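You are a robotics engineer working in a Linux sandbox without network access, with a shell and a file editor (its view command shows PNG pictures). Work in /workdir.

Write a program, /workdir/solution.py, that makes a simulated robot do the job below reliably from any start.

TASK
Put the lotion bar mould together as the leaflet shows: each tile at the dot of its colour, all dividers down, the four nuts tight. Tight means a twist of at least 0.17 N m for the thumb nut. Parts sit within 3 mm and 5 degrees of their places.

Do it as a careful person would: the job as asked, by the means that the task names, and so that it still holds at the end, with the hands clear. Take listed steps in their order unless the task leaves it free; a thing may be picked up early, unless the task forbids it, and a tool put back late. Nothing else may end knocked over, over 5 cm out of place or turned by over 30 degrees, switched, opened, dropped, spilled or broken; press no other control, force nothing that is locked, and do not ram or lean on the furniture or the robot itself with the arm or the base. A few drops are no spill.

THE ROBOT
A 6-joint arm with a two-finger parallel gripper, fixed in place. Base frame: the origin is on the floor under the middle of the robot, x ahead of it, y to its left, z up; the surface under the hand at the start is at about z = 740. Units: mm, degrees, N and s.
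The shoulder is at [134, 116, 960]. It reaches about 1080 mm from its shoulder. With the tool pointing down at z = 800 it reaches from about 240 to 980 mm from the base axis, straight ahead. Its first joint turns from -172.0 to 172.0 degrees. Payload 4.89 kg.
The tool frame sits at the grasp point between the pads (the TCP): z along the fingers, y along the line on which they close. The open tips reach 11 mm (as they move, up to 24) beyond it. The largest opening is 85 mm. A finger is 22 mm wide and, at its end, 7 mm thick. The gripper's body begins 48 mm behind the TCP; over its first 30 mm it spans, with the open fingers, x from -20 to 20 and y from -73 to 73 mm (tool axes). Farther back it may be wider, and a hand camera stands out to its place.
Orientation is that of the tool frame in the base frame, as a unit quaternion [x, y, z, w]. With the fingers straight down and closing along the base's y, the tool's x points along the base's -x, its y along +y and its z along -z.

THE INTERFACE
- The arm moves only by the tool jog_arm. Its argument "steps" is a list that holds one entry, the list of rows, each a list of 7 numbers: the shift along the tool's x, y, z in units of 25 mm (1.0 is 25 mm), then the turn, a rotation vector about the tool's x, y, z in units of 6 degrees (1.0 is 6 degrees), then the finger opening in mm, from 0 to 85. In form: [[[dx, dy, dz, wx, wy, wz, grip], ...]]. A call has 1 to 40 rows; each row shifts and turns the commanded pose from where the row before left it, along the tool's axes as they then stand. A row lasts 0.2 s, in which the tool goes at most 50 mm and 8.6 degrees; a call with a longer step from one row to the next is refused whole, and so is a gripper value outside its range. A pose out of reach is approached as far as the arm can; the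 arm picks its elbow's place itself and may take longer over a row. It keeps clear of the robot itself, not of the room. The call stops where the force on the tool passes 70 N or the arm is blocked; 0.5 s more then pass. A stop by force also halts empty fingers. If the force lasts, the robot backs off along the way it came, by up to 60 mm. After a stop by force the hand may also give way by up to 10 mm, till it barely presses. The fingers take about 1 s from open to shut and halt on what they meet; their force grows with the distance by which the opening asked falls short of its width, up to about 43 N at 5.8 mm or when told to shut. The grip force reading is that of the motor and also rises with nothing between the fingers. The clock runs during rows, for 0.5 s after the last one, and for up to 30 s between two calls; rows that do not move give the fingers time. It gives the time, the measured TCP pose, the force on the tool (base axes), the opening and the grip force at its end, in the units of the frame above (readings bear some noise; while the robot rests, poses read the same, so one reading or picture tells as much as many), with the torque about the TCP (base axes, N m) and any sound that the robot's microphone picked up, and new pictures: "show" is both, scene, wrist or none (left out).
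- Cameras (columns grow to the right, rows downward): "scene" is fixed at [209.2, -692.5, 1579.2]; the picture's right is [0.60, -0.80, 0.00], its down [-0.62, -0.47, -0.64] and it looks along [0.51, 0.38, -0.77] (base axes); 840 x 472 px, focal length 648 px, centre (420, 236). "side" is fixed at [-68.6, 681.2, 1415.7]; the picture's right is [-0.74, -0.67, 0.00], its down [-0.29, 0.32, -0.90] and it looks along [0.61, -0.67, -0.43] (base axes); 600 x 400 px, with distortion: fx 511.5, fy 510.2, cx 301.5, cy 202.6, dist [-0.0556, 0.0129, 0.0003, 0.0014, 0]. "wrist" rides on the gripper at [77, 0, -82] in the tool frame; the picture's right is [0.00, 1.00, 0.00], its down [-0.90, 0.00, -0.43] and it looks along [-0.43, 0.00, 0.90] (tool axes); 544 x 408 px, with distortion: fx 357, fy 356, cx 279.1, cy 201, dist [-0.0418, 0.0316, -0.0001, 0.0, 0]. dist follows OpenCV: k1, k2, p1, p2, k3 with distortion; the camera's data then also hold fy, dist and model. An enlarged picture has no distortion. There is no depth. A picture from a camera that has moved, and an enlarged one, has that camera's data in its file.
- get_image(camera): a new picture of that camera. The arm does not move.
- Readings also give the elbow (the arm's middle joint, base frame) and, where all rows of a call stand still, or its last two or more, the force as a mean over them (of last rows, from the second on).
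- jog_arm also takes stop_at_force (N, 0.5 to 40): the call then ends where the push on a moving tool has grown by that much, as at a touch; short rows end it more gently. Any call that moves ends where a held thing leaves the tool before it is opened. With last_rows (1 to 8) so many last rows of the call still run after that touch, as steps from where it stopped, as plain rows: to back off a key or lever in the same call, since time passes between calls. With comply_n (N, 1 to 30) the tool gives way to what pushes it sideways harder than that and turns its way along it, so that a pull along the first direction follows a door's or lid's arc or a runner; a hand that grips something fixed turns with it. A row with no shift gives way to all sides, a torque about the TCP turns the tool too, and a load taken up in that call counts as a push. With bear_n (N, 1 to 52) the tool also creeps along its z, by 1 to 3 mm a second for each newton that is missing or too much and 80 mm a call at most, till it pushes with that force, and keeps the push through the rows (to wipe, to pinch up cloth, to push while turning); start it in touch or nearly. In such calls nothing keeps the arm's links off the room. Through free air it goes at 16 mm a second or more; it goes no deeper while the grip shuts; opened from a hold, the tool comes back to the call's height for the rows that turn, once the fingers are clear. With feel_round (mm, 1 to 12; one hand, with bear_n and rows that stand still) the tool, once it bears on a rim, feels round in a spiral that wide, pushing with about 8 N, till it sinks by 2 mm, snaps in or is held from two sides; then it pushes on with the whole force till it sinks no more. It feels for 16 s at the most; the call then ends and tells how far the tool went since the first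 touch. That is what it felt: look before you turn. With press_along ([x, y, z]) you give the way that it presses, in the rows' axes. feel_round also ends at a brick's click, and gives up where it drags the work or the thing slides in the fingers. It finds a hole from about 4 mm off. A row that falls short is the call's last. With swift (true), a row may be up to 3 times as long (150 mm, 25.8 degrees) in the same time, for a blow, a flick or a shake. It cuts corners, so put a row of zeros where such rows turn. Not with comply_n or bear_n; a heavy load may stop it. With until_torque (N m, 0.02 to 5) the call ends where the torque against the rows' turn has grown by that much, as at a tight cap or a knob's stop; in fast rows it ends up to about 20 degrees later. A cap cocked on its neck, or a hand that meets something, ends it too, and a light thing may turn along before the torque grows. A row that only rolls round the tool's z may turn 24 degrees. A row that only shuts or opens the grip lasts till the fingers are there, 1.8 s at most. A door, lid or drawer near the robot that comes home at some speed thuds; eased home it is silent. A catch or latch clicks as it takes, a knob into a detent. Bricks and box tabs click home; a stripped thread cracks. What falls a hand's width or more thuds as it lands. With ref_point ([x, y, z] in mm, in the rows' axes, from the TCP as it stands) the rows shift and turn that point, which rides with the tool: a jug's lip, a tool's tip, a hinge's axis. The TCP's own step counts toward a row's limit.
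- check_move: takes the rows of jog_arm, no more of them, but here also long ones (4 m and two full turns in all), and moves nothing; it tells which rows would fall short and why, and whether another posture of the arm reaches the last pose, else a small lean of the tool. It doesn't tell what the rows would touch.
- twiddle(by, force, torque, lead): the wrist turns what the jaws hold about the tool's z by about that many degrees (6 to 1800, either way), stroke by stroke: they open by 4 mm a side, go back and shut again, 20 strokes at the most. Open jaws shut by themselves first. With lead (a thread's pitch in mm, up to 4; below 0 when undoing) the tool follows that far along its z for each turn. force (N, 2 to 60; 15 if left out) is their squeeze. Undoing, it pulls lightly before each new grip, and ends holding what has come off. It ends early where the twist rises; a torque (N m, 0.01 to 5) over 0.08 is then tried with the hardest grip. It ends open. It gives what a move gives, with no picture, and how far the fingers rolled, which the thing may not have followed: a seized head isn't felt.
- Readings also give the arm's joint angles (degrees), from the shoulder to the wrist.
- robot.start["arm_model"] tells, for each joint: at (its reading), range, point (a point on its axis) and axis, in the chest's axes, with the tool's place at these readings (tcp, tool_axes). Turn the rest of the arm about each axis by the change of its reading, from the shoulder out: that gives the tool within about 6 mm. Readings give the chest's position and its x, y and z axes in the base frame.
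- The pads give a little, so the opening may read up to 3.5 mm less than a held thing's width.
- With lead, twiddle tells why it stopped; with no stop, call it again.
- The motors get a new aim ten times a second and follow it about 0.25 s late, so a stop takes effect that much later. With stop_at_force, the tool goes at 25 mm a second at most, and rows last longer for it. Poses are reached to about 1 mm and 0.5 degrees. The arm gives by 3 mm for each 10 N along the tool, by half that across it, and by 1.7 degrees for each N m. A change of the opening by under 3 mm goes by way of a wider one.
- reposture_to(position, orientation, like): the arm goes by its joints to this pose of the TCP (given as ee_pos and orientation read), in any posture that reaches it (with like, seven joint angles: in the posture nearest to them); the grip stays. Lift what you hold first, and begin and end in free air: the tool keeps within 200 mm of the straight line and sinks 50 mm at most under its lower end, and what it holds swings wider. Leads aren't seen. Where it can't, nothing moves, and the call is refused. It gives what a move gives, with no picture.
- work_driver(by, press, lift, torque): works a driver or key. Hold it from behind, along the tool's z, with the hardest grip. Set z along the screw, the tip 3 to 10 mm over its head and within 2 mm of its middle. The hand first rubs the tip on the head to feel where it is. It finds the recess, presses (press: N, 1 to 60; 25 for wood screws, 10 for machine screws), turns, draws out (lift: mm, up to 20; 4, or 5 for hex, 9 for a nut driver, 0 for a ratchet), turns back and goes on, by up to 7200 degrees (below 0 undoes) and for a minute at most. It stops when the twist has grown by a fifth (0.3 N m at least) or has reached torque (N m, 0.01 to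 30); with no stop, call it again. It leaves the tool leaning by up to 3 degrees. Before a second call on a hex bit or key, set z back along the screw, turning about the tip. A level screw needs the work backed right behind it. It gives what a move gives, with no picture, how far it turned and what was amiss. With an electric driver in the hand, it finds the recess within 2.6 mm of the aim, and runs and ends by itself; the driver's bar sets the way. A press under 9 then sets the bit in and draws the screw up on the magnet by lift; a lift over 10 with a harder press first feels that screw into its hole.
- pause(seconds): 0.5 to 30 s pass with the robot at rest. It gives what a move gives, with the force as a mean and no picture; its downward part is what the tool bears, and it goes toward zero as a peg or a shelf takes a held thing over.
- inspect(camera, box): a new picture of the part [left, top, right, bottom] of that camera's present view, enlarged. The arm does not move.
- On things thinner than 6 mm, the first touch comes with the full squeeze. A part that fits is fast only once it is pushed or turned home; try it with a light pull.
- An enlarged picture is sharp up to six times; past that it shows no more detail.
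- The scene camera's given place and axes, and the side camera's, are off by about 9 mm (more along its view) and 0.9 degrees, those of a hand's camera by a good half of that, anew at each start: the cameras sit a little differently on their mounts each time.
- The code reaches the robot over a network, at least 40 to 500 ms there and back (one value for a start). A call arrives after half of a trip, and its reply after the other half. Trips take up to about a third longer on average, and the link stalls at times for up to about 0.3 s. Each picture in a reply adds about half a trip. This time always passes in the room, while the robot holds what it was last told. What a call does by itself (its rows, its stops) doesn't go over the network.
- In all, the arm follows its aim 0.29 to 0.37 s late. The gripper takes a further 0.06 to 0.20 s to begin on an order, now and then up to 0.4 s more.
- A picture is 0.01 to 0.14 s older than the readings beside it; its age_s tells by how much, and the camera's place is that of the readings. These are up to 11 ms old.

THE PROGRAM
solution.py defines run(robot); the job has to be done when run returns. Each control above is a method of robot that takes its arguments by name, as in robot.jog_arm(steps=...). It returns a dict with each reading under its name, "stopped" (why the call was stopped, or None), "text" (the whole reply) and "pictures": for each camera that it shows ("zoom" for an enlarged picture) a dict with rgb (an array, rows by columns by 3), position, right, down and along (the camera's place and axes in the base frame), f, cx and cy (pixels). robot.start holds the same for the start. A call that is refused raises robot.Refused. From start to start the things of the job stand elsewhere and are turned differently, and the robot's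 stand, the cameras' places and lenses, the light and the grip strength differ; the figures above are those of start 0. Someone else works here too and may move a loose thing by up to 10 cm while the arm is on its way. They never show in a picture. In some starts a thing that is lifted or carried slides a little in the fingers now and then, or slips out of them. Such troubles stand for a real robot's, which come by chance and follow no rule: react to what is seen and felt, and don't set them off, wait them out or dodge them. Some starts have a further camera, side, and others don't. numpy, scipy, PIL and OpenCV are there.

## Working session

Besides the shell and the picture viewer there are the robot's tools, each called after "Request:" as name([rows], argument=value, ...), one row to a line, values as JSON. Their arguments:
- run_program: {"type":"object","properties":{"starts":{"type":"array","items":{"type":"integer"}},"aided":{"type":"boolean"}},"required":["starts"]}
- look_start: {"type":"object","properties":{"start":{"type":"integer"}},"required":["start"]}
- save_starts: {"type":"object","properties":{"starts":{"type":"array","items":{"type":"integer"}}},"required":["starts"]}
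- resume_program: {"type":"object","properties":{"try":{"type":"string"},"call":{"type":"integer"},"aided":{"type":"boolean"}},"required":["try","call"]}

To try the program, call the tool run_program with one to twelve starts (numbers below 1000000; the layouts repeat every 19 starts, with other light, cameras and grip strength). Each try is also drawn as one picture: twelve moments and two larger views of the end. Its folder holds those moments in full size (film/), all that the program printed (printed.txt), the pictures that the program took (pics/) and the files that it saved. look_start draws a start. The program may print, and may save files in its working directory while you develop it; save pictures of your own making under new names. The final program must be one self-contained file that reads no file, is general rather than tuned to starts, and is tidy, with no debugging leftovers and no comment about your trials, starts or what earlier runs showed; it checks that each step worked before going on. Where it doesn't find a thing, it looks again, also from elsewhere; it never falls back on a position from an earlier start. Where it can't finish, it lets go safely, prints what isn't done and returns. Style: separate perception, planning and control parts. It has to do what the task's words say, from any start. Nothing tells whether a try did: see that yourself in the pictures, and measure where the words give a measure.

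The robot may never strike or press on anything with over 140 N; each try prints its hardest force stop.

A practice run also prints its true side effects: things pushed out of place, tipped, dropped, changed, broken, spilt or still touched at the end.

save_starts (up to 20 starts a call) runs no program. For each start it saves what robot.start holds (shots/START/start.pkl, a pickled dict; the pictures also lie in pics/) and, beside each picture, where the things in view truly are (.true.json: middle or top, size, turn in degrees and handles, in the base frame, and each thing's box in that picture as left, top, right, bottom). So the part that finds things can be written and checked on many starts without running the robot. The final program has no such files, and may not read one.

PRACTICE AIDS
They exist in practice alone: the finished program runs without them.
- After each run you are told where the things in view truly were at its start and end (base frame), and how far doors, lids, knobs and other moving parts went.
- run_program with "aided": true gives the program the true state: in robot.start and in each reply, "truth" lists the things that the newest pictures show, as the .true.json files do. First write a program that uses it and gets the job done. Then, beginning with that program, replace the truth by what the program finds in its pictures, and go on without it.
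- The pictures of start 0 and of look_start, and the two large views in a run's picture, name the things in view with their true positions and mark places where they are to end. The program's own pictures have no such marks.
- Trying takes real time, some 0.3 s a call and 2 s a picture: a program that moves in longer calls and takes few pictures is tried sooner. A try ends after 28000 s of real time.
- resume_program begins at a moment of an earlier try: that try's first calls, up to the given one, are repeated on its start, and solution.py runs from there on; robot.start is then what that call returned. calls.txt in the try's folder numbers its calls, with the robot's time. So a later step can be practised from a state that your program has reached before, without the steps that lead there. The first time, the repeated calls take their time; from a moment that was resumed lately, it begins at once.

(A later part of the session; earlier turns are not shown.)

```bash
cd /workdir/dev; cat src/f_task.py
```

```text
# ======================================================================================================
# The job
# ======================================================================================================

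class Scout:
    """Takes the hand camera to where it can see, and keeps the scene up to date."""
    # Views of the table: x and y from the mould, the tool's yaw and its pitch.
    SURVEY = [(210, -370, -20, -15), (-90, -370, 0, 15), (-90, 0, 0, 15),
              (210, 0, 0, -5), (-90, 380, 0, 15), (280, 380, 10, -5)]
    # Views of the dots: distance, yaw, pitch and zoom.
    CALIBRATION = [(330, 0, 10, 2.5), (240, 0, 30, 1.8), (300, 75, 15, 1.8), (240, 0, -25, 1.8),
                   (175, 0, 5, 1.2), (300, -75, 15, 1.8), (250, -40, -15, 1.8)]

    def __init__(self, arm, planner):
        self.arm, self.planner = arm, planner
        self.mount, self.white, self.scene = CAMERA, (1, 1, 1), None
        self.visits = []        # the places that were looked at for a part without one being taken from there
        self.asides = itertools.cycle((25, -25, 0))

    def travel(self, goal, opening=None, hold=None):
        """Go to a pose by a path that is clear."""
        arm = self.arm
        if arm.laden and not hold:
            raise Trouble('the fingers are not empty')
        for legs in itertools.islice(self.planner.routes(arm.tool, goal, opening or arm.width, hold), 4):
            poses = [tool for leg in legs for tool in [*leg, leg[-1]]]
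            if arm.can_follow(poses):
                arm.grip = opening or arm.grip
                arm.move(poses, 23.0 if hold else 45.0)
                return
        raise NoWay('no clear path was found')

    def snap(self, zoom=1.0):
        """A view from where the hand is."""
        picture = self.arm.picture(zoom)
        view = View(picture, self.mount, self.white, self.arm.width)
        self.arm.correct(view.tool)
        keep(picture, self) #dbg
        return view

    def view_from(self, tool, zoom=1.0):
        self.travel(tool, 85.0)
        return self.snap(zoom)

    def find_mould(self, colours=None):
        """A view of the mould, its rough pose and its dots' colours."""
        for pitch, radius, bearing in itertools.product((10, -5), (560, 440), (-20, 10, -50, 40)):
            with contextlib.suppress(NoWay):
                view = self.view_from(turn(Z, bearing) @ shift(radius, 0, 1130) @ downward(-bearing / 2, pitch))
                found = find_mould(view, TABLE_HEIGHT + 8, colours)
                if found:
                    return view, *found
        raise Trouble('the mould base was not found')

    def survey_views(self, mould, aside=0.0):
        """Views that cover the table round the mould."""
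        views = []
        for x, y, yaw, pitch in self.SURVEY:
            place = mould[:3, 3] + (x, y, 0)
            tools = [looking_at(place, 480, yaw + aside, pitch - less, 0.0) for less in range(0, 30, 3)]
            tool = next((tool for tool in tools if self.planner.free(Room(self.scene), tool, 85)), None)
            with contextlib.suppress(NoWay):
                views += [] if tool is None else [self.view_from(tool)]
        return views

    def explore(self):
        """Find the mould, measure the camera's mount on it, and take stock of the table."""
        view, mould, colours = self.find_mould()
        self.white = white_of(view, mould)
        views = self.survey_views(mould)
        self.scene = self.planner.scene = Scene(Table(views, mould), mould, colours)
        close = []
        for distance, yaw, pitch, zoom in self.CALIBRATION:
            tool = looking_at(apply(mould, DOTS[2]), distance, heading(mould[:3, 0]) + yaw, pitch, 0.0)
            if self.planner.free(Room(self.scene), tool, 85):
                with contextlib.suppress(NoWay):
                    close.append(self.view_from(tool, zoom))
        self.mount, self.scene.mould, misfit = calibrate(close, mould, colours)
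        log('calibrated', len(close), self.scene.mould[:3, 3].round(2), round(heading(self.scene.mould[:3, 0]), 2), round(misfit, 3), colours) #dbg
        if misfit > 0.6:
            raise Trouble('the hand camera could not be calibrated')
        for view in views:
            view.adjust(self.mount, self.white)
        self.scene.table = Table(views, self.scene.mould)
        self.scene.update(views)

    def refind_mould(self):
        """Find the mould after it has been moved, and measure it from close by."""
        scene = self.scene
        _, frame, _ = self.find_mould(scene.colours)
        scene.move_mould(frame @ shift(0, 0, scene.mould[2, 3] - frame[2, 3]))
        views = self.look_at(apply(scene.mould, DOTS[2]), 260)
        for _ in range(2):
            scene.track(views)
        scene.update(views)

    def look_at(self, place, distance, aside=0.0):
        """Two views of a place, from different sides."""
        for more, farther in ((0, 0), (30, 40), (-30, 80)):
            with contextlib.suppress(NoWay):
                return [self.view_from(tool) for tool in self.planner.stereo(place, distance + farther, aside + more)]
        raise NoWay('there is no room to look at a part')

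    def look_at_mould(self, offset, distance, aside=0.0):
        """Two views of a place in the mould's frame. The mould is sought anew if it has been moved."""
        views = self.look_at(apply(self.scene.mould, offset), distance, aside)
        if self.scene.track(views):
            return views
        self.refind_mould()
        return self.look_at(apply(self.scene.mould, offset), distance, aside)

    def doubts(self, part):
        """How often a part's place has been visited in vain."""
        return sum(np.linalg.norm(part.place - place) < 25 for place in self.visits)

    def trust(self, part):
        """Forget the doubts about a part, once it has been taken."""
        self.visits = [place for place in self.visits if np.linalg.norm(part.place - place) >= 25]

    def examine(self, part):
        """Measure a part from close by. Returns whether it was made out well enough to be taken."""
        doubts = self.doubts(part)
        self.visits.append(part.place)
        try:
            views = self.look_at(part.place, 210 + part.kind.shape.radius, (0, 25, -25, 60, -60)[doubts % 5])
        except NoWay:
            return False
        return self.scene.review(views, part) and part.sureness > 0.55 - 0.08 * doubts

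    def candidates(self, seat, doubts=np.inf):
        """The loose parts for a seat that are doubted no more than so often, the most promising first."""
        place = apply(self.scene.mould, seat.frame[:3, 3])
        return sorted((part for part in self.scene.loose(seat.kind, seat.colour) if self.doubts(part) <= doubts),
                      key=lambda part: np.linalg.norm(part.place - place) + 300 * self.doubts(part))

    def search(self, seat):
        """Look for a missing part over the whole table, then closely at the mould and at what is unexplained."""
        scene, aside = self.scene, next(self.asides)
        scene.puzzles = []
        scene.update(self.survey_views(scene.mould, aside))
        puzzles = sorted(scene.puzzles, key=lambda puzzle: -puzzle[0])
        for place in [scene.mould[:3, 3]] + [place for _, colour, place in puzzles if colour == seat.colour][:3]:
            with contextlib.suppress(NoWay):
                if not self.candidates(seat, 1):
                    scene.update(self.look_at(place, 300, aside), seat.colour)

    def locate(self, seat):
        """A loose part for a seat, measured from close by."""
        for _ in range(2):
            if not self.candidates(seat, 2):
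                self.search(seat)
            for _ in range(3):
                for part in self.candidates(seat)[:1]:
                    if self.examine(part):
                        return part
        raise Trouble(f'no {seat.colour} {seat.kind.name} was found')

    def check(self, seat, part):
        """Whether a part is seen from close by to sit in its seat."""
        for aside in (0, 30):
            part.frame = self.scene.mould @ seat.frame
            views = self.look_at_mould(seat.frame[:3, 3], 210 + part.kind.shape.radius, aside)
            part.frame, part.seated = self.scene.seating(views, part, seat.frame)
            if part.seated:
                break
        return part.seated

    def audit(self, seats):
        """Look over some filled seats again, and free those whose parts no longer sit in them."""
        views = self.look_at_mould(np.zeros(3), 330)
        for seat in seats:
            if not self.scene.seating(views, seat.part, seat.frame)[1] and not self.check(seat, seat.part):
                seat.part = None


class Assembler:
    """Takes the parts to their seats, one after the other."""
    ATTEMPTS = 10
    TORQUE = 0.25       # N m asked for; where the fingers slip sooner, anything well over 0.17 will do
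    THREAD = 6.4        # how far above its seat a nut meets the thread
    # Where a wall is tried over its studs: x, y and yaw from where they were seen.
    PROBES = [(0, 0, 0), (0, 0, 0), (1, 0, 0), (-1, 0, 0), (0, 1, 0), (0, -1, 0), (0, 0, 0.5), (0, 0, -0.5)]

    def __init__(self, robot):
        self.arm = Arm(robot)
        self.planner = Planner(Kinematics(robot.start))
        self.scout = Scout(self.arm, self.planner)
        self.seats, self.hold = [], None
        self.jostled = False    # whether the mould may have been moved since it was last seen

    @property
    def scene(self):
        return self.scout.scene

    @property
    def walls(self):
        return [seat.part for seat in self.seats if seat.kind is WALL]

    def assemble(self):
        """Go through the leaflet. The dividers are looked over once more with the nuts."""
        self.scout.explore()
        self.seats = leaflet_steps(self.scene.colours)
        for kinds in ([TILE], [WALL], [DIVIDER], [DIVIDER, NUT]):
            self.complete([seat for seat in self.seats if seat.kind in kinds])

    def complete(self, seats):
        """Do one step of the leaflet, and see that all of it still holds before the next one."""
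        for _ in range(3):
            for seat in seats:
                if not seat.part:
                    self.persist(f'fitting the {seat.name}', self.fill, seat)
            self.persist('looking the mould over', self.scout.audit, seats)
            if all(seat.part for seat in seats):
                return
        raise Trouble(f'the {seats[-1].kind.name}s do not stay in place')

    def persist(self, name, action, subject):
        """Try an action until it works, getting the hand empty and clear after each setback."""
        for _ in range(self.ATTEMPTS):
            log('==', name, _) #dbg
            try:
                if self.jostled:
                    self.scout.look_at_mould(DOTS[2], 280)
                    self.jostled = False
                action(subject)
                return
            except SETBACKS as setback:
                print(f'While {name}: {setback}.')
                log('!!', setback if isinstance(setback, Trouble) else traceback.format_exc()) #dbg
                with contextlib.suppress(*SETBACKS):
                    self.recover()
        raise Trouble(f'{name} failed {self.ATTEMPTS} times')

    def fill(self, seat):
        """Fit a part in a seat, and see that it sits there."""
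        self.clear_mould(seat)
        part = self.fetch(seat)
        self.jostled = True
        if self.hold:
            self.insert(seat)
        if seat.kind is NUT:
            self.tighten(seat, part)
        self.let_go()
        seated, self.jostled = self.scout.check(seat, part), False
        if not seated:
            raise Trouble('it does not sit right')
        seat.part = part

    def goal_of(self, seat):
        """Where a part is to be let go. A divider follows the grooves as the walls stand."""
        frame = self.scene.mould @ seat.frame
        if seat.kind is DIVIDER:
            rows = [apply(wall.frame, [(x, 5, 0) for x in GROOVES]) for wall in self.walls]
            far, near = (row[np.linalg.norm(row - frame[:3, 3], axis=1).argmin()] for row in rows)
            frame = shift(*(far + near)[:2] / 2, frame[2, 3]) @ turn(Z, heading(far - near))
        return shift(0, 0, self.THREAD * (seat.kind is NUT)) @ frame

    def clear_mould(self, seat):
        """Take away loose parts of other sorts that lie on the mould."""
        for part in self.scene.loose():
            if (part.kind, part.colour) != (seat.kind, seat.colour) and self.scene.on_plate(part.place):
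                self.put_aside(part)

    def put_aside(self, part):
        """Take a loose part to a clear place on the table, if it is really there."""
        if part in self.scene.parts and self.scout.examine(part):
            transfer = next(self.planner.removals(part), None)
            if transfer:
                self.pick(transfer)
                self.set_down(transfer.goal)

    def make_room(self, part):
        """Turn a hemmed-in part square, slide it to a roomier place, or take a loose neighbour away."""
        arm, planner, neighbours = self.arm, self.planner, self.planner.neighbours(part)
        squeeze = next(planner.removals(part, SQUEEZES[part.kind]), None) if part.kind in SQUEEZES else None
        drag = next(planner.drags(part), None)
        log('  room', bool(squeeze), drag and (drag[0][:3, 3].round(1), drag[1].round(1)), len(neighbours)) #dbg
        if neighbours and (not drag or self.scout.doubts(part) % 2 == 0):
            self.put_aside(neighbours[0])
        elif squeeze:
            self.pick(squeeze)
            self.set_down(squeeze.goal)
        elif drag:
            tool, step = drag
            self.scout.travel(shift(0, 0, 30) @ tool, 1.0)
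            arm.settle(shift(0, 0, 25) @ tool)
            if not arm.touch(shift(0, 0, -20) @ arm.aim, 5, 4.0) and arm.touch(shift(0, 0, -10) @ arm.aim, 3, 1.0):
                arm.bear(4, step)
                part.frame = shift(*step) @ part.frame

    def fetch(self, seat):
        """Bring a part over a seat, held so that it can be fitted. It is set down and taken anew on the way if need be.

        A nut that is on its stud already is left there.
        """
        for _ in range(5):
            part = self.scout.locate(seat)
            goal = self.goal_of(seat)
            if part.kind is NUT and np.linalg.norm(part.place[:2] - goal[:2, 3]) < 3 and part.frame[2, 2] > 0.98:
                return part
            transfer = next(self.planner.transfers(part, [goal]), None)
            if transfer:
                self.pick(transfer)
                self.carry(transfer.goal, seat.kind.entry + 18)
                return part
            tilt, turns, _ = part.kind.rest_of(part.frame)
            transfer = next(self.planner.detours(part, goal, 2 if tilt > 20 else turns), None)
            if not transfer:
                self.make_room(part)
                raise Trouble('there is no way to take hold of it')
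            self.pick(transfer)
            self.set_down(transfer.goal)
        raise Trouble('it could not be turned upright')

    def pick(self, transfer):
        """Go to a part, see that it is still there, grip it and lift it."""
        arm, hold, part = self.arm, transfer.hold, transfer.hold.part
        back = shift(0, 0, -self.planner.APPROACH)
        log('  pick', part.place.round(1), 'w', hold.width, transfer.opening, inverse(hold.frame)[:3, 3].round(1), 'lean', round(angle(hold.tool_for(part.frame)[:3, 2], -Z)), 'to', transfer.goal[:3, 3].round()) #dbg
        self.scout.travel(hold.tool_for(part.frame) @ back, transfer.opening)
        frame, confirmed = fit_edges([self.scout.snap()], part.kind.shape, part.colour, part.frame,
                                     [1.5, 1.5, 0.2, 0.1, 0.1, 2], self.scene.screens_near(part.frame, part))
        log('  before', (frame - part.frame)[:3, 3].round(2), rotation_vector(frame @ inverse(part.frame)).round(2), round(confirmed, 2)) #dbg
        if confirmed < 0.3 or np.linalg.norm(frame[:3, 3] - part.place) > 3:
            raise Trouble('it is no longer where it was seen')
        part.frame = frame if part.kind is not NUT else pose(part.frame[:3, :3], frame[:3, 3])
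        tool = hold.tool_for(part.frame)
        arm.aim = between(arm.aim, arm.tool, 0.5)
        if arm.touch(tool @ shift(0, 0, -35), 8, 5.0) or arm.touch(tool, 8, 4.0):
            raise Trouble('the fingers met something on the way to it')
        arm.set_grip(0.0)
        if not -4 < arm.width - hold.width < 2 or arm.width < 2.5:
            raise Trouble('the fingers did not shut on it as planned')
        error = apply(inverse(arm.tool), tool[:3, 3])
        hold.frame = shift(error[0], 0, error[2]) @ hold.frame
        self.hold = hold
        self.lift(16 + part.kind.entry * self.scene.on_plate(part.place), 4 + 2 * self.scout.doubts(part))
        self.scout.trust(part)

    def lift(self, height, force):
        """Raise the held part. One that is stuck is let go, so that it takes nothing along."""
        start = self.arm.aim
        if self.arm.touch(shift(0, 0, height) @ start, force, 4.0):
            self.arm.touch(start, 4, 2.0)
            self.let_go()
            self.jostled = True
            raise Trouble('it does not come free')

    def still_held(self):
        return self.arm.laden and self.arm.width > self.hold.width - 5

    def carry(self, goal, height):
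        """Bring the held part to some height over a pose."""
        self.scout.travel(shift(0, 0, height) @ self.hold.tool_for(goal), hold=self.hold)
        if not self.still_held():
            raise Trouble('it slipped out of the fingers')

    def measure_hold(self):
        """Take a picture and see in it how the part sits in the fingers."""
        hold, view = self.hold, self.scout.snap()
        frame, confirmed = fit_in_hand(view, hold.part, hold.frame)
        if confirmed < 0.3:
            raise Trouble('it was not made out in the fingers')
        hold.frame = frame
        hold.part.frame = view.tool @ frame
        return view

    def aim_at(self, seat):
        """The tool pose that puts the held part in its seat, by one picture of the part and the mould."""
        scene, hold = self.scene, self.hold
        view = self.measure_hold()
        if not scene.track([view]):
            raise Trouble('the mould is no longer where it was')
        for wall in self.walls if seat.kind is DIVIDER else []:
            frame, confirmed = fit_edges([view], WALL.shape, wall.colour, wall.frame, [0.5, 0.5, 0.01, 0.01, 0.01, 0.2],
                                         scene.screens_near(wall.frame, wall), (1.0, 0.6, 0.4, 0.3))
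            log('  wall', (frame - wall.frame)[:3, 3].round(2), rotation_vector(frame @ inverse(wall.frame)).round(2), round(confirmed, 2)) #dbg
            wall.frame = frame if confirmed > 0.4 else wall.frame
        tool = hold.tool_for(seat.kind.nearest(self.goal_of(seat), hold.part.frame))
        if not self.planner.opening_for(Room(scene, hold.part), hold, tool, self.planner.RELEASE):
            raise Trouble('it has shifted too far in the fingers')
        return tool

    def insert(self, seat):
        """Lower the held part into its seat, feeling for the way in where it catches."""
        arm, kind = self.arm, seat.kind

        def within(height):
            if not self.still_held():
                raise Trouble('it slipped out of the fingers')
            log('  left', round(arm.tool[2, 3] - tool[2, 3], 2), (arm.tool - tool)[:2, 3].round(2)) #dbg
            return arm.tool[2, 3] - tool[2, 3] < height

        for _ in range(2):
            tool = self.aim_at(seat)
            above = shift(0, 0, kind.entry + 3) @ tool
            if not arm.touch(above, 6, 3.0):
                arm.settle(above)
            for remedy in ({'feel_round': 3}, {'comply_n': 2}, None) if kind is not WALL or self.thread(above) else ():
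                arm.touch(shift(0, 0, tool[2, 3] - arm.aim[2, 3] - 5) @ arm.aim, 6, 2.0)
                if within(min(kind.leeway, 8) if remedy else kind.leeway):
                    return
                if remedy:
                    arm.bear(8, **remedy)
                    if within(2):
                        return
            self.draw_out(seat)
        raise Trouble('it does not go in')

    def thread(self, above):
        """Get a wall onto both studs. A push on only one would tilt and jam it, so it is tried lightly."""
        arm, middle = self.arm, shift(*(above @ self.hold.frame)[:3, 3])
        for x, y, yaw in self.PROBES:
            if x or y or yaw or arm.aim[2, 3] < above[2, 3] - 1:
                arm.move([shift(0, 0, above[2, 3] - arm.aim[2, 3]) @ arm.aim], 5.0)
                arm.settle(shift(x, y, 0) @ middle @ turn(Z, yaw) @ inverse(middle) @ above)
            if not arm.touch(shift(0, 0, -9) @ arm.aim, 3, 1.0):
                return True
            log('  probe', x, y, yaw, (arm.tool - above)[:3, 3].round(2)) #dbg
        return False

    def draw_out(self, seat):
        """Take the held part back up from its seat. If it has tilted in the fingers, it is first set straight."""
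        self.measure_hold()
        frame, goal = self.hold.part.frame, self.goal_of(seat)
        straight = seat.kind.nearest(goal, frame)
        tilt = angle(frame[:3, 2], straight[:3, 2])
        if seat.kind is WALL and tilt > 1:
            rise = seat.kind.shape.radius * np.radians(tilt)
            self.arm.touch(self.hold.tool_for(pose(straight[:3, :3], frame[:3, 3] + rise * Z)), 10, 1.0)
        self.lift(self.hold.tool_for(straight)[2, 3] + seat.kind.entry + 18 - self.arm.aim[2, 3], 7)

    def tighten(self, seat, nut):
        """Spin a nut down its stud until the twist rises."""
        arm = self.arm
        deepest = apply(self.scene.mould, seat.frame[:3, 3]) + (4 + tip_reach(NUT.grips[0].width)) * Z
        if self.hold and angle(arm.tool[:3, 2], -Z) > 3:
            self.let_go()
        if not self.hold:
            above = shift(*deepest + 35 * Z) @ downward(heading(deepest))
            self.scout.travel(above, 40.0)
            arm.settle(above)
            if arm.touch(shift(0, 0, -32) @ above, 8, 4.0):
                raise Trouble('the fingers met something on the way to it')
        self.hold, nut.frame = None, self.goal_of(seat)
        for enough in (0.2, 0.2, 0.2, 0.2, 0.19, 0.18):
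            torque = arm.twiddle(1800, self.TORQUE)
            if torque >= enough:
                print(f'Tightened {seat.name} to {torque:.2f} N m.')
                return
            if 'nothing' in arm.reply['text']:
                raise Trouble('the nut came off its stud')
            upright = swing(arm.tool[:3, 2], -Z) @ arm.tool
            arm.move([pose(upright[:3, :3], deepest if torque else deepest + 2 * Z)])
        raise Trouble('the nut does not get tight')

    def set_down(self, goal):
        """Carry the held part to a pose on the table, and let go when it touches."""
        arm, hold = self.arm, self.hold
        self.carry(goal, 32)
        self.measure_hold()
        tool = hold.tool_for(goal)
        if not arm.touch(shift(0, 0, 12) @ tool, 3, 3.0):
            arm.touch(shift(0, 0, -8) @ tool, 3, 1.0)
        self.let_go()

    def let_go(self):
        """Open the fingers a little and draw them back."""
        arm = self.arm
        if self.hold:
            self.hold.part.frame = arm.tool @ self.hold.frame
        if arm.laden:
            arm.set_grip(min(arm.width + 2 * self.planner.RELEASE[0] + 0.5, 85.0))
        self.hold = None
        arm.touch(arm.aim @ shift(0, 0, -self.planner.APPROACH), 20, 5.0)

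    def recover(self):
        """Get the hand empty and clear after a step that went wrong."""
        arm, hold, scene = self.arm, self.hold, self.scene
        if not hold:
            self.let_go()
            return
        with contextlib.suppress(*SETBACKS, StopIteration):
            if self.still_held():
                self.set_down(next(self.planner.set_downs(hold)))
                return
        if arm.laden:
            with contextlib.suppress(*SETBACKS, StopIteration):
                place = next(self.planner.clearings(hold.part, Z))[0][:3, 3]
                self.scout.travel(pose(arm.tool[:3, :3], (*place[:2], max(arm.tool[2, 3], 860))), hold=hold)
            arm.touch(shift(0, 0, TABLE_HEIGHT - arm.aim[2, 3]) @ arm.aim, 3, 2.5)
        self.hold, place = None, arm.tool[:3, 3] * [1, 1, 0] + TABLE_HEIGHT * Z
        scene.parts.remove(hold.part)
        self.let_go()
        scene.update(self.scout.look_at(place, 380), hold.part.colour)

    def withdraw(self):
        """Leave the hand empty and well clear of the mould."""
        if self.arm.laden:
            self.recover()
        if self.scene:
            self.scout.travel(turn(Z, heading(self.scene.mould[:3, 3])) @ shift(480, 0, 1050) @ downward(0), 85.0)


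def run(robot):
    """Do the job, leave the hand clear, and tell what is not done."""
    assembler = Assembler(robot)
    try:
        assembler.assemble()
    except SETBACKS as setback:
        print(f'Stopped: {setback}.')
    with contextlib.suppress(*SETBACKS):
        assembler.withdraw()
    undone = [seat.name for seat in assembler.seats if not seat.part] if assembler.seats else ['all parts']
    print(f'Not fitted: {", ".join(undone)}.' if undone else 'The mould is assembled.')
```

```bash
cd /workdir/dev; cat src/c2_fit.py src/e_control.py; cat fin.py t_76.py; cat lib.py
```

```text
def visible_edges(view, shape, frame, screens):
    """Indices of the shape's edge points that show in a view, and which of them lie on its outline.

    `screens` may stand in the way; each is some solids, their pose and a margin.
    """
    eye = apply(inverse(frame), view.eye)
    facing = np.einsum('nki,ni->nk', shape.normals, unit(eye - shape.points))
    outline = (facing > 0).sum(1) == 1
    shown = outline | (shape.sharp & (facing.min(1) > 0.08))
    shown &= view.contains(view.project(apply(frame, shape.points)), 4)
    indices = np.nonzero(shown)[0]
    for solid in shape.solids if len(shape.solids) > 1 else []:
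        indices = indices[~solid.hides(shape.points[indices], eye, -0.05)]
    for solids, place, margin in screens:
        local, eye = apply(inverse(place) @ frame, shape.points), apply(inverse(place), view.eye)
        for solid in solids:
            indices = indices[~solid.hides(local[indices], eye, margin)]
    return indices, outline[indices]


def edge_offsets(view, shape, frame, indices, outline, colour, reach):
    """For each edge point: pixel, outward normal, pixels per mm, and offset and strength of the picture's edge."""
    points = apply(frame, shape.points[indices])
    pixels = view.project(points)
    tangents = unit(view.project(points + 0.1 * shape.tangents[indices] @ frame[:3, :3].T) - pixels)
    normals = tangents[:, ::-1] * [1, -1]
    outward = view.project(points + 0.1 * shape.normals[indices].sum(1) @ frame[:3, :3].T) - pixels
    normals *= np.where(np.sum(outward * normals, 1) < 0, -1, 1)[:, None]
    scales = view.focal / apply(inverse(view.camera), points)[:, 2]
    sigma = np.maximum(reach * scales, 1.0)[:, None]
    steps = np.arange(-np.ceil(2.5 * sigma.max() + 3), np.ceil(2.5 * sigma.max() + 3.1), 0.5)
    lines = pixels[:, None] + steps[:, None] * normals[:, None]
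    spread = np.clip(0.6 * scales, 1, 3)[:, None, None] * tangents[:, None]
    profiles = np.mean([view.sample(view.rgb, lines + k * spread) for k in (-1, -0.5, 0, 0.5, 1)], 0)
    slope = np.linalg.norm(np.gradient(profiles, 0.5, axis=1), axis=2)
    strength = np.tanh(slope / (0.06 * profiles.max(2) + 0.006))
    peak = (slope > np.roll(slope, 1, 1)) & (slope >= np.roll(slope, -1, 1))
    peak &= slope > 0.5 * ndimage.maximum_filter1d(slope, 13, axis=1)
    likeness = view.sample(view.likeness(colour), lines)
    inside, outside = np.roll(likeness, 5, 1), np.roll(likeness, -5, 1)
    fitting = (0.3 + inside) * np.where(outline[:, None], 1.3 - 0.8 * outside, 0.3 + outside)
    merit = peak * strength * fitting * np.exp(-0.5 * (steps / sigma) ** 2)
    best, rows = merit[:, 1:-1].argmax(1) + 1, np.arange(len(points))
    before, at, after = (slope[rows, best + k] for k in (-1, 0, 1))
    offsets = steps[best] + 0.5 * np.clip(0.5 * (before - after) / np.minimum(before - 2 * at + after, -1e-9), -1, 1)
    return pixels, normals, scales, offsets, strength[rows, best] * (merit[rows, best] > 0.01)


def fit_edges(views, shape, colour, frame, slack, screens=(), reaches=(2.5, 1.5, 1.0, 0.6, 0.4, 0.3), axes=None):
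    """Move a pose until the shape's edges lie on those of the pictures.

    `slack` is how far the pose is expected to be off, as a shift and a turn along `axes` (by default the base's).
    Returns the pose and the share of its visible edges that the pictures confirm.
    """
    pivot = pose(None if axes is None else axes[:3, :3], frame[:3, 3])
    rest, values, confirmed = inverse(pivot) @ frame, np.zeros(6), 0.0
    stiffness = 1 / np.square(np.maximum(slack, 1e-3))
    for reach in (*reaches, reaches[-1]):
        frame, blocks = pivot @ twist(values) @ rest, []
        for view in views:
            indices, outline = visible_edges(view, shape, frame, [view.fingers(), *screens])
            if len(indices) < 3:
                continue
            pixels, normals, scales, offsets, strength = edge_offsets(
                view, shape, frame, indices, outline, colour, reach)
            moved = [view.project(apply(pivot @ twist(values + step) @ rest, shape.points[indices])) - pixels
                     for step in 0.01 * np.eye(6)]
            jacobian = np.einsum('kni,ni->nk', moved, normals) / 0.01 / scales[:, None]
            blocks.append((jacobian, offsets / scales, strength, np.hypot(0.15, 0.5 / scales)))
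        if not blocks:
            return frame, 0.0
        jacobian, offsets, strength, noise = (np.concatenate(column) for column in zip(*blocks))
        step = np.zeros(6)
        for width in (1.5, 1.0, 0.7, 0.5, 0.5):
            misfit = offsets - jacobian @ step
            weights = 0.1 * strength / noise ** 2 / (1 + (misfit / np.maximum(width * reach, noise)) ** 2) ** 2
            step = np.linalg.solve(jacobian.T @ (jacobian * weights[:, None]) + np.diag(stiffness),
                                   jacobian.T @ (weights * offsets) - stiffness * values)
        values += step
        confirmed = np.mean(strength * np.exp(-0.5 * ((offsets - jacobian @ step) / (1.5 * noise)) ** 2))
    return pivot @ twist(values) @ rest, confirmed


def fit_in_hand(view, part, expected):
    """A held part's pose in the tool's frame, and how sure that is. It can only slide and turn between the pads."""
    shape = part.kind.shape

    def fit(start, slack, reaches):
        frame, confirmed = fit_edges([view], shape, part.colour, view.tool @ start, slack, (), reaches, view.tool)
        return inverse(view.tool) @ frame, confirmed

    firm = fit(expected, [1.0, 0.5, 0.4, 0.3, 0.8, 0.3], (1.5, 1.0, 0.6, 0.4, 0.3))
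    if np.ptp(apply(expected, shape.corners)[:, 1]) < 8:
        log('  in hand', 'thin', (firm[0][:3, 3] - expected[:3, 3]).round(2), rotation_vector(firm[0] @ inverse(expected)).round(2), round(firm[1], 2)) #dbg
        return firm     # seen edge on, a thin part shows nothing of a slide
    starts = [expected]
    if firm[1] < 0.55:
        starts += [shift(x, 0, z) @ turn(Y, pitch) @ expected
                   for x, z, pitch in itertools.product((0, -5, 5), (0, 5, 10), (0, -12, 12))]
    slid = max((fit(start, [4, 0.5, 4, 0.5, 6, 0.5], (2.5, 1.5, 1.0, 0.6, 0.4, 0.3)) for start in starts),
               key=lambda result: result[1])
    for name, result in (('firm', firm), ('slid', slid)): log('  in hand', name, (result[0][:3, 3] - expected[:3, 3]).round(2), rotation_vector(result[0] @ inverse(expected)).round(2), round(result[1], 2)) #dbg
    strayed = abs(firm[0][0, 3] - expected[0, 3]) > 1.0
    return slid if slid[1] > firm[1] + (-0.03 if strayed else 0.1) else firm


# ======================================================================================================
# Control
# ======================================================================================================

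class Arm:
    """Moves the tool and the fingers, and keeps track of where they are."""

    def __init__(self, robot):
        self.robot, self.reply = robot, robot.start
        self.bias = np.zeros(3)         # from the tool's reading to its place by the hand camera's data
        self.aim, self.grip = self.tool, 85.0

    @property
    def tool(self):
        return pose(Rotation.from_quat(self.reply['orientation']).as_matrix(), self.reply['ee_pos'] + self.bias)

    @property
    def width(self):
        return self.reply['gripper_width']

    @property
    def laden(self):
        """Whether the fingers are shut on something."""
        return self.grip == 0 and self.width > 2.5

    def call(self, name, **arguments):
        """Use one of the robot's controls; a refusal is a setback like any other."""
        try:
            return getattr(self.robot, name)(**arguments)
        except self.robot.Refused as refusal:
            raise Trouble(f'{name} was refused: {refusal}') from refusal

    def rows(self, poses):
        """The rows of jog_arm that lead from the present aim through some poses."""
        steps = [inverse(first) @ second for first, second in itertools.pairwise([self.aim, *poses])]
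        return [np.hstack([step[:3, 3] / 25, rotation_vector(step) / 6, self.grip]).tolist() for step in steps]

    def jog(self, poses, step=45.0, **options):
        """Go through some poses in steps of at most a given length. Returns why that ended early, or None."""
        path = []
        for first, second in itertools.pairwise([self.aim, *poses]):
            length, degrees = difference(first, second)
            count = int(max(length / step, degrees / 8.3)) + 1
            path += [between(first, second, share) for share in np.arange(1, count + 1) / count]
        for begin in range(0, len(path), 40):
            chunk = path[begin:begin + 40]
            self.reply = self.call('jog_arm', steps=[self.rows(chunk)], **options)
            stopped = self.reply['stopped'] or ('out of reach' if 'short by' in self.reply['text'] else None)
            log('    jog', len(chunk), chunk[-1][:3, 3].round(1), 'err', (self.tool - chunk[-1])[:3, 3].round(1), round(difference(self.tool, chunk[-1])[1], 1), 'F', self.reply['wrist_force'], 'w', self.width, 't', self.reply['time_s'], options or '', (stopped or '')[:110], [line[:200] for line in self.reply['text'].split('\n') if 'sound' in line or 'short' in line or 'went' in line] or '') #dbg
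            if stopped and 'as far along' in stopped and 'bear_n' not in options:
                way = unit(chunk[-1][:3, 3] - self.aim[:3, 3])
                self.aim = shift(*way * (way @ (self.tool - self.aim)[:3, 3])) @ self.aim
                return stopped
            if stopped or 'bear_n' in options:
                self.aim = self.tool
                return stopped
            self.aim = between(chunk[-1], self.tool, 0.2)
        return None

    def move(self, poses, step=45.0):
        """Go through some poses in free air and come to rest."""
        stopped = self.jog([*poses, poses[-1]], step)
        if stopped:
            raise Trouble(f'a move ended early: {stopped}')

    def can_follow(self, poses):
        """Whether the robot itself says that it reaches some poses."""
        stride = max(len(poses) // 30, 1) + 1
        reply = self.call('check_move', steps=[self.rows(poses[::-stride][::-1])])
        if 'would fall short' in reply: log('    check', reply['text'][:200]) #dbg
        return 'would fall short' not in reply

    def touch(self, goal, force, step):
        """Go straight toward a pose until something is felt. Returns whether something was."""
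        stopped = self.jog([goal], step, stop_at_force=force)
        if stopped and 'force' not in stopped:
            raise Trouble(f'a move ended early: {stopped}')
        return bool(stopped)

    def settle(self, goal):
        """Come to a pose closely. The joints stick a little, so only part of each error is corrected."""
        for _ in range(3):
            self.move([shift(0, 0, 3) @ goal, goal], 5.0)
            error = self.tool[:2, 3] - goal[:2, 3]
            self.aim = between(self.aim, self.tool, 0.4)
            if np.linalg.norm(error) < 0.7:
                break

    def bear(self, force, step=(0, 0, 0), **options):
        """Push straight down with a given force, for two seconds or while making a step."""
        down = [float(value) for value in -self.tool[2, :3]]
        self.jog([shift(*np.multiply(step, share)) @ self.aim for share in np.linspace(0.1, 1, 10)], 2.0,
                 bear_n=force, press_along=down, **options)

    def set_grip(self, opening):
        self.grip = opening
        self.jog([self.aim] * 2)

    def twiddle(self, degrees, torque):
        """Turn what is between the fingers, up to a torque. Returns the twist that ended this, or 0."""
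        self.reply = self.call('twiddle', by=degrees, force=15, torque=torque, lead=float(np.sign(degrees)))
        self.aim, self.grip = self.tool, self.width
        log('    twiddle', self.tool[:3, 3].round(1), 'w', self.width, 't', self.reply['time_s'], self.reply['text'].split('\n')[12:]) #dbg
        stopped = self.reply['stopped'] or ''
        slipped = re.search(r'at about (\d+\.\d+) N m', stopped)
        return torque if 'rose to the torque' in stopped else float(slipped[1]) if slipped else 0.0

    def picture(self, zoom=1.0):
        """A picture of the middle of the hand camera's view."""
        middle = np.array([272, 204])
        frame = [*map(float, middle - middle / zoom), *map(float, middle + middle / zoom)]
        return self.call('inspect', camera='wrist', box=frame)['pictures']['zoom']

    def correct(self, tool):
        """Take over the tool's place from a picture's data."""
        change = tool[:3, 3] - self.tool[:3, 3]
        self.bias, self.aim = self.bias + change, shift(*change) @ self.aim
"""rebuild calibration of a run of the final build from its pics folder"""
from lib import *
import lib
def opened(d):
    d='/workdir/runs/'+d
    names=[n[:-4] for n in sorted(glob.glob(d+'/pics/*zoom.png'),key=lambda n:int(os.path.basename(n).split('_')[0]))]
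    cache='/tmp/fin_'+os.path.basename(d)+'.pkl'
    if os.path.exists(cache): mount,mould,white,colours,i=pickle.load(open(cache,'rb'))
    else:
        for i,n in enumerate(names):
            v=View(pic(n)); f=find_mould(v,748)
            if f: break
        mould,colours=f; white=white_of(v,mould)
        mount,mould,mis=calibrate([View(pic(n),CAMERA,white) for n in names[i+7:i+14]],mould,colours)
        pickle.dump((mount,mould,white,colours,i),open(cache,'wb'))
    view=lambda n,w=85:View(pic(n if isinstance(n,str) else d+'/pics/%03d_zoom'%n),mount,white,w)
    s=Scene(Table([view(n) for n in names[i+1:i+7]],mould),mould,colours)
    return s,view,names
from fin import *
lib.log=print
s,view,names=opened('018_start76')
print([os.path.basename(n)[:3] for n in names[-80:]])
seats=leaflet_steps(s.colours)
for seat in seats: seat.part=Part(seat.kind,seat.colour,s.mould@seat.frame,True); s.parts.append(seat.part)
V=[view(n) for n in names[-2:]]
s.track(V);s.track(V)
for seat in seats[7:]: s.seating(V,seat.part,seat.frame)
ims=[cv2.imread(n+'.png') for n in names[-68:-38]]
mont([label(i,os.path.basename(n),320) for i,n in zip(ims,names[-68:-38])],'/tmp/m1.png',6,320)
import glob, json, os, sys, pickle
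_src=''.join(open(f).read() for f in sorted(glob.glob('/workdir/dev/src/*.py')))
open('/tmp/lib_src.py','w').write(_src)
exec(compile(_src,'/tmp/lib_src.py','exec'))
np.set_printoptions(precision=2,suppress=True,linewidth=170,legacy='1.25'); VERBOSE=bool(os.environ.get('V'))
def pic(path):
    j=json.load(open(path+'.json')); j['rgb']=cv2.imread(path+'.png')[:,:,::-1].copy(); return j
SURVEYS=sorted(glob.glob('/workdir/runs/00[67]_start*/'),key=lambda d:int(d.split('start')[1][:-1]))
from mont import mont
def overlay(view,items,reach=0.4,up=2,crop=None,gam=0.7):
    im=(255*np.clip(view.rgb[:,:,::-1],0,1)**gam).astype(np.uint8); im=cv2.resize(im,None,fx=up,fy=up,interpolation=cv2.INTER_CUBIC)
    allp=[]
    for it in items:
        shape,colour,frame=it[:3]; scr=list(it[3]) if len(it)>3 else []
        idx,out=visible_edges(view,shape,frame,[view.fingers()]+scr)
        if len(idx)<3: continue
        px,n,sc,off,st=edge_offsets(view,shape,frame,idx,out,colour,reach); allp.append(px)
        for p,nn,s,o,w in zip(px,n,sc,off,st):
            q=((p+0.5)*up-0.5); ok=w>0.3 and abs(o)<np.hypot(0.15*s,0.5)*2
            cv2.circle(im,tuple((q*16).astype(int)),16,(0,255,0) if ok else (0,0,255),-1,cv2.LINE_AA,4)
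    if crop and allp:
        P=np.vstack(allp)*up; c=(P.min(0)+P.max(0))/2; h=max((np.ptp(P,axis=0)/[4,3]).max()*0.5*crop,20)
        im=cv2.getRectSubPix(im,(int(8*h),int(6*h)),tuple(map(float,c)))
    return im
def label(im,t,w=500):
    im=cv2.resize(im,(w,int(w*.75)),interpolation=cv2.INTER_AREA); cv2.putText(im,t,(3,14),0,0.45,(0,255,255),1); return im
```

```bash
cd /workdir/dev; cat src/b_models.py; ls /workdir/runs/018_start76; cat /workdir/runs/018_start76/printed.txt
```

```text
# ======================================================================================================
# Models: the hand, the mould and its parts
# ======================================================================================================

class Solid:
    """A convex piece of a body."""

    def __init__(self, corners):
        self.corners = np.asarray(corners, float)
        hull = ConvexHull(self.corners)
        self.planes = np.unique(hull.equations.round(5), axis=0)
        self.edges = []
        for face, (vertices, neighbours) in enumerate(zip(hull.simplices, hull.neighbors)):
            for opposite, other in enumerate(neighbours):
                normals = hull.equations[[face, other], :3]
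                if face < other and normals[0] @ normals[1] < 0.9995:
                    self.edges.append((*self.corners[np.delete(vertices, opposite)], normals))

    def distance(self, points):
        """Signed distance of points from the surface, somewhat short off edges and corners."""
        return (points @ self.planes[:, :3].T + self.planes[:, 3]).max(-1)

    def hides(self, points, eye, margin):
        """Whether the solid, grown by the margin, lies between each point and the eye."""
        near = points @ self.planes[:, :3].T + self.planes[:, 3] - margin
        far = self.planes[:, :3] @ eye + self.planes[:, 3] - margin
        crossing = near / np.where(near == far, 1e-9, near - far)
        enter = np.where(near > 0, np.where(far > 0, 2, crossing), 0).max(1)
        leave = np.where((near <= 0) & (far > 0), crossing, 1).min(1)
        return enter < leave


def box(xs, ys, zs):
    return Solid(list(itertools.product(xs, ys, zs)))


def lathe(profile, sides=24, at=(0, 0)):
    """A round solid from (radius, height) pairs."""
    angles = np.linspace(0, 2 * np.pi, sides, endpoint=False)
    return Solid([(at[0] + r * np.cos(a), at[1] + r * np.sin(a), z) for r, z in profile for a in angles])


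class Shape:
    """A body made of convex solids, with points along its edges."""

    def __init__(self, solids, spacing=2.5):
        self.solids = solids
        self.corners = np.vstack([solid.corners for solid in solids])
        self.radius = np.linalg.norm(self.corners, axis=1).max()
        self.hull = Solid(self.corners)
        points, tangents, normals = [], [], []
        for solid in solids:
            for start, end, pair in solid.edges:
                length = np.linalg.norm(end - start)
                if length < 1.4:
                    continue
                count = max(int(round(length / (spacing if length > 8 else 1.6))), 1)
                shares = (np.arange(count) + 1) / (count + 1)
                along = start + shares[:, None] * (end - start)
                for other in solids:
                    along = along if other is solid else along[other.distance(along) > 0.01]
                points += list(along)
                tangents += [(end - start) / length] * len(along)
                normals += [pair] * len(along)
        self.points, self.tangents, self.normals = np.array(points), np.array(tangents), np.array(normals)
        self.sharp = np.einsum('ni,ni->n', self.normals[:, 0], self.normals[:, 1]) < 0.8

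    def bottom(self, frame):
        """The height of the lowest corner in some pose."""
        return apply(frame, self.corners)[:, 2].min()


def rest_on(shape, rotation, x, y, level):
    """The pose in which a shape, turned as given, stands on a level."""
    return shift(x, y, level - shape.bottom(rotation)) @ rotation


@dataclass(eq=False)
class Grip:
    """Two faces to hold a part by: the axis across them, their distance, and points that they cover."""
    axis: np.ndarray
    width: float
    faces: np.ndarray
    ample: int          # how many of these points the pads should cover
    drawback: float


def grip(axis, width, first, second, ample, drawback=0.0):
    """A grip along the x, y or z axis (0, 1, 2), on faces that span two ranges of the other axes."""
    grid = np.array(list(itertools.product(*(np.arange(low, high + 0.1, 1.0) for low, high in (first, second)))))
    return Grip(np.eye(3)[axis], width, np.insert(grid, axis, 0, axis=1), ample, drawback)


def slanted_grip(shape, degrees):
    """A last resort for a small part that lies askew in a tight spot: the pads turn it square as they shut."""
    rotation, straight = turn(X, degrees), grip(1, 0, (-11, 11), (-5, 5), 60)
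    axis = apply(rotation, straight.axis)
    return Grip(axis, np.ptp(shape.corners @ axis), apply(rotation, straight.faces), straight.ample, 0.0)


@dataclass(eq=False)
class Kind:
    """A sort of part. It is upright with its z axis up, and it is fitted by its first grip, along y."""
    name: str
    shape: Shape
    symmetries: list
    rests: list         # the directions that can point up, each with the quarter turns from there to upright
    grips: list
    entry: float        # how far above its seat it first meets the mould
    leeway: float       # how far above its seat it may be let go, to slide home by itself
    count: int          # how many of one colour the mould takes

    def rest_of(self, frame):
        """The nearest way of resting: its tilt from there, its quarter turns from upright, its up direction."""
        return min(((angle(frame[:3, :3] @ symmetry[:3, :3] @ up, Z), turns, symmetry[:3, :3] @ up)
                    for up, turns in self.rests for symmetry in self.symmetries), key=lambda rest: rest[0])

    def nearest(self, frame, reference):
        """Of the poses that look like this one, the one turned least from the reference."""
        return max((frame @ symmetry for symmetry in self.symmetries),
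                   key=lambda twin: np.sum(twin[:3, :3] * reference[:3, :3]))

    def orientations(self):
        """For each way of resting, the distinct ways of being turned about the vertical."""
        groups = []
        for up, _ in self.rests:
            fold = sum(np.allclose(symmetry[:3, :3] @ up, up) for symmetry in self.symmetries)
            groups.append([turn(Z, yaw) @ swing(up, Z) for yaw in np.arange(0, 360 / fold, 10 if fold < 3 else 360)])
        return groups


# The table, and the hand in the tool's frame.
TABLE_HEIGHT = 740.0
MAT_THICKNESS = 9.0
CAMERA = pose(Rotation.from_matrix(np.array([[0, 1, 0], [-0.9032, 0, -0.4293], [-0.4293, 0, 0.9032]]).T).as_matrix(),
              (77, 0, -82))
HAND = [box((-20, 20), (-45, 45), (-95, -48)), lathe([(40, -300), (40, -78)], 8),
        box((30, 97), (-15, 15), (-118, -76)), box((-55, -30), (-22, 22), (-120, -79))]
LINK = lathe([(50, -0.5), (50, 0.5)], 8)
TABLE_TOP = box((-3000, 3000), (-3000, 3000), (0, TABLE_HEIGHT))

# The mould's frame lies in the middle of the plate's top, with x across the plate, away from the dots.
PLATE = box((-68, 68), (-125, 125), (-8, 0))
PITCH = 37.0
DOT_RADIUS = 6.5
DOTS = np.array([[-59.0, PITCH * k, 0] for k in range(-2, 3)])
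DOT = lathe([(DOT_RADIUS + 1, -0.1), (DOT_RADIUS + 1, 0)], 12)
HUES = {'yellow': 47, 'green': 115, 'blue': 216, 'purple': 270, 'pink': 343}
STUDS = [(-39.0, -109.0), (39.0, -109.0), (39.0, 109.0), (-39.0, 109.0)]
FITTINGS = ([lathe([(3, 0), (3, 44)], 8, stud) for stud in STUDS]
            + [box((-14.5, 14.5), (y - 4, y + 4), (0, 4.5)) for y in DOTS[:, 1]])
CAVITY = box((-28, 28), (-120, 120), (0, 1000))
GROOVES = PITCH * (np.arange(6) - 2.5)
WALL_OFFSET = 38.0
# A divider's rack, in the frame of the divider that stands in it.
RACK = [box(xs, ys, (-23.2, -12)) for xs in ((-28, -10), (10, 28)) for ys in ((-12, -2.8), (2.8, 12))]


@dataclass
class Hollows:
    """The face of a part that has hollows: its normal, and rows of points in the hollows and beside them."""
    normal: np.ndarray
    flip: np.ndarray    # the half turn that swaps this face with the opposite one
    inside: list
    beside: list


def socket_rows(*xs):
    return [[(x, y, -5.2) for x in xs] for y in range(-12, 13, 2)]


def groove_rows(*xs):
    return [[(groove + x, 10, z) for x in xs for z in range(-10, 11, 4)] for groove in GROOVES]


def wall_shape():
    teeth = np.concatenate([[-120], np.add.outer(GROOVES, [-3.1, 3.1]).ravel(), [120]]).reshape(-1, 2)
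    height = (-16.25, 16.25)
    return Shape([box((-120, 120), (-10, 5.1), height)] + [box(xs, (5.1, 10), height) for xs in teeth], spacing=5)


def divider_shape():
    outline = [(32.35, -23.2), (32.35, 9.2), (18, 23.2)]
    return Shape([Solid([(side * x, y, z) for x, z in outline for side in (-1, 1) for y in (-2.4, 2.4)])])


def nut_shape():
    return Shape([lathe([(7.5, -12.7), (7.5, 0.9)]), lathe([(12.5, 0.9), (12.5, 11.6), (11.6, 12.7)])])


SAME = [pose()]
ANY_ROTATION = [pose(rotation) for rotation in Rotation.random(600, 0).as_matrix()]
TILE = Kind('tile', Shape([box((-15.3, 15.3), (-27, 27), (-5.2, 5.2))]), SAME + [turn(Z, 180)],
            [(Z, 0), (X, 1), (Y, 1), (-Z, 2)],
            [grip(1, 54.0, (-15, 15), (-5, 5), 170), grip(0, 30.6, (-15, 15), (-5, 5), 170, 0.1)], 5.0, 2.0, 1)
WALL = Kind('wall', wall_shape(), SAME + [turn(Y, 180)], [(Z, 0), (X, 1), (Y, 2), (-Y, 2)],
            [grip(1, 20.0, (-90, 90), (-16, 16), 350), grip(2, 32.5, (-90, 90), (-10, 10), 300, 0.1)], 44.0, 8.0, 2)
DIVIDER = Kind('divider', divider_shape(), SAME + [turn(Z, 180)], [(Z, 0), (X, 1), (Y, 1), (-Z, 2)],
               [grip(1, 5.0, (-18, 18), (-23, 23), 500), grip(0, 64.7, (-2, 2), (-23, 9), 40, 0.1),
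                grip(2, 46.4, (-18, 18), (-2, 2), 80, 0.2)], 32.5, 22.0, 6)
NUT = Kind('nut', nut_shape(), [turn(Z, yaw) for yaw in range(0, 360, 15)], [(Z, 0), (X, 1), (-Z, 2)],
           [grip(1, 25.0, (-4, 4), (1, 11), 80), grip(1, 15.0, (-3, 3), (-12, -2), 60, 0.3),
            grip(2, 25.4, (-8, 8), (-8, 8), 150, 0.5)], 11.5, 2.0, 4)
SQUEEZES = {NUT: [slanted_grip(NUT.shape, degrees) for degrees in (22.5, 45, 67.5)]}
HOLLOWS = {TILE: Hollows(-Z, turn(Y, 180), socket_rows(-3, 0, 3), socket_rows(-7, 7)),
           WALL: Hollows(Y, turn(Z, 180), groove_rows(-1.5, 0, 1.5), groove_rows(-7, 7))}
COLOURS = {colour: [TILE] for colour in HUES} | {'yellow': [TILE, NUT], 'brown': [WALL], 'white': [DIVIDER]}


@dataclass(eq=False)
class Part:
    """A part as it was last seen, and how well the pictures agreed with that."""
    kind: Kind
    colour: str
    frame: np.ndarray
    seated: bool = False
    sureness: float = 1.0

    @property
    def place(self):
        return self.frame[:3, 3]


def tip_reach(opening):
    """How far the finger tips stand out beyond the TCP."""
    link = 57.15
    return 24 - link + np.sqrt(link ** 2 - (opening / 2 - 6.2) ** 2)


@functools.lru_cache(maxsize=None)
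def finger_solids(opening):
    """Pad, finger back and links of both fingers, in the tool frame."""
    tip, half, solids = tip_reach(opening), opening / 2, []
    for side in (-1, 1):
        links = [(half + 1, tip - 38), (half + 14, tip - 33), (half + 31, tip - 42), (half + 33, tip - 52),
                 (max(half + 28, 62), -72), (44, -95), (6, -76)]
        solids += [box((-11, 11), (side * half, side * (half + 7)), (tip - 38, tip)),
                   box((-11, 11), (side * (half + 7), side * (half + 13.5)), (tip - 38, tip - 6)),
                   Solid([(x, side * y, z) for x in (-19, 19) for y, z in links])]
    return solids
calls.txt
film
film.png
pics
printed.txt
solution.py
While fitting the divider 4: a move ended early: stopped in row 7: the held thing left the tool; the commanded pose is now the measured one.
Tightened nut 1 to 0.23 N m.
Tightened nut 2 to 0.21 N m.
Tightened nut 3 to 0.22 N m.
Tightened nut 4 to 0.22 N m.
The mould is assembled.
```

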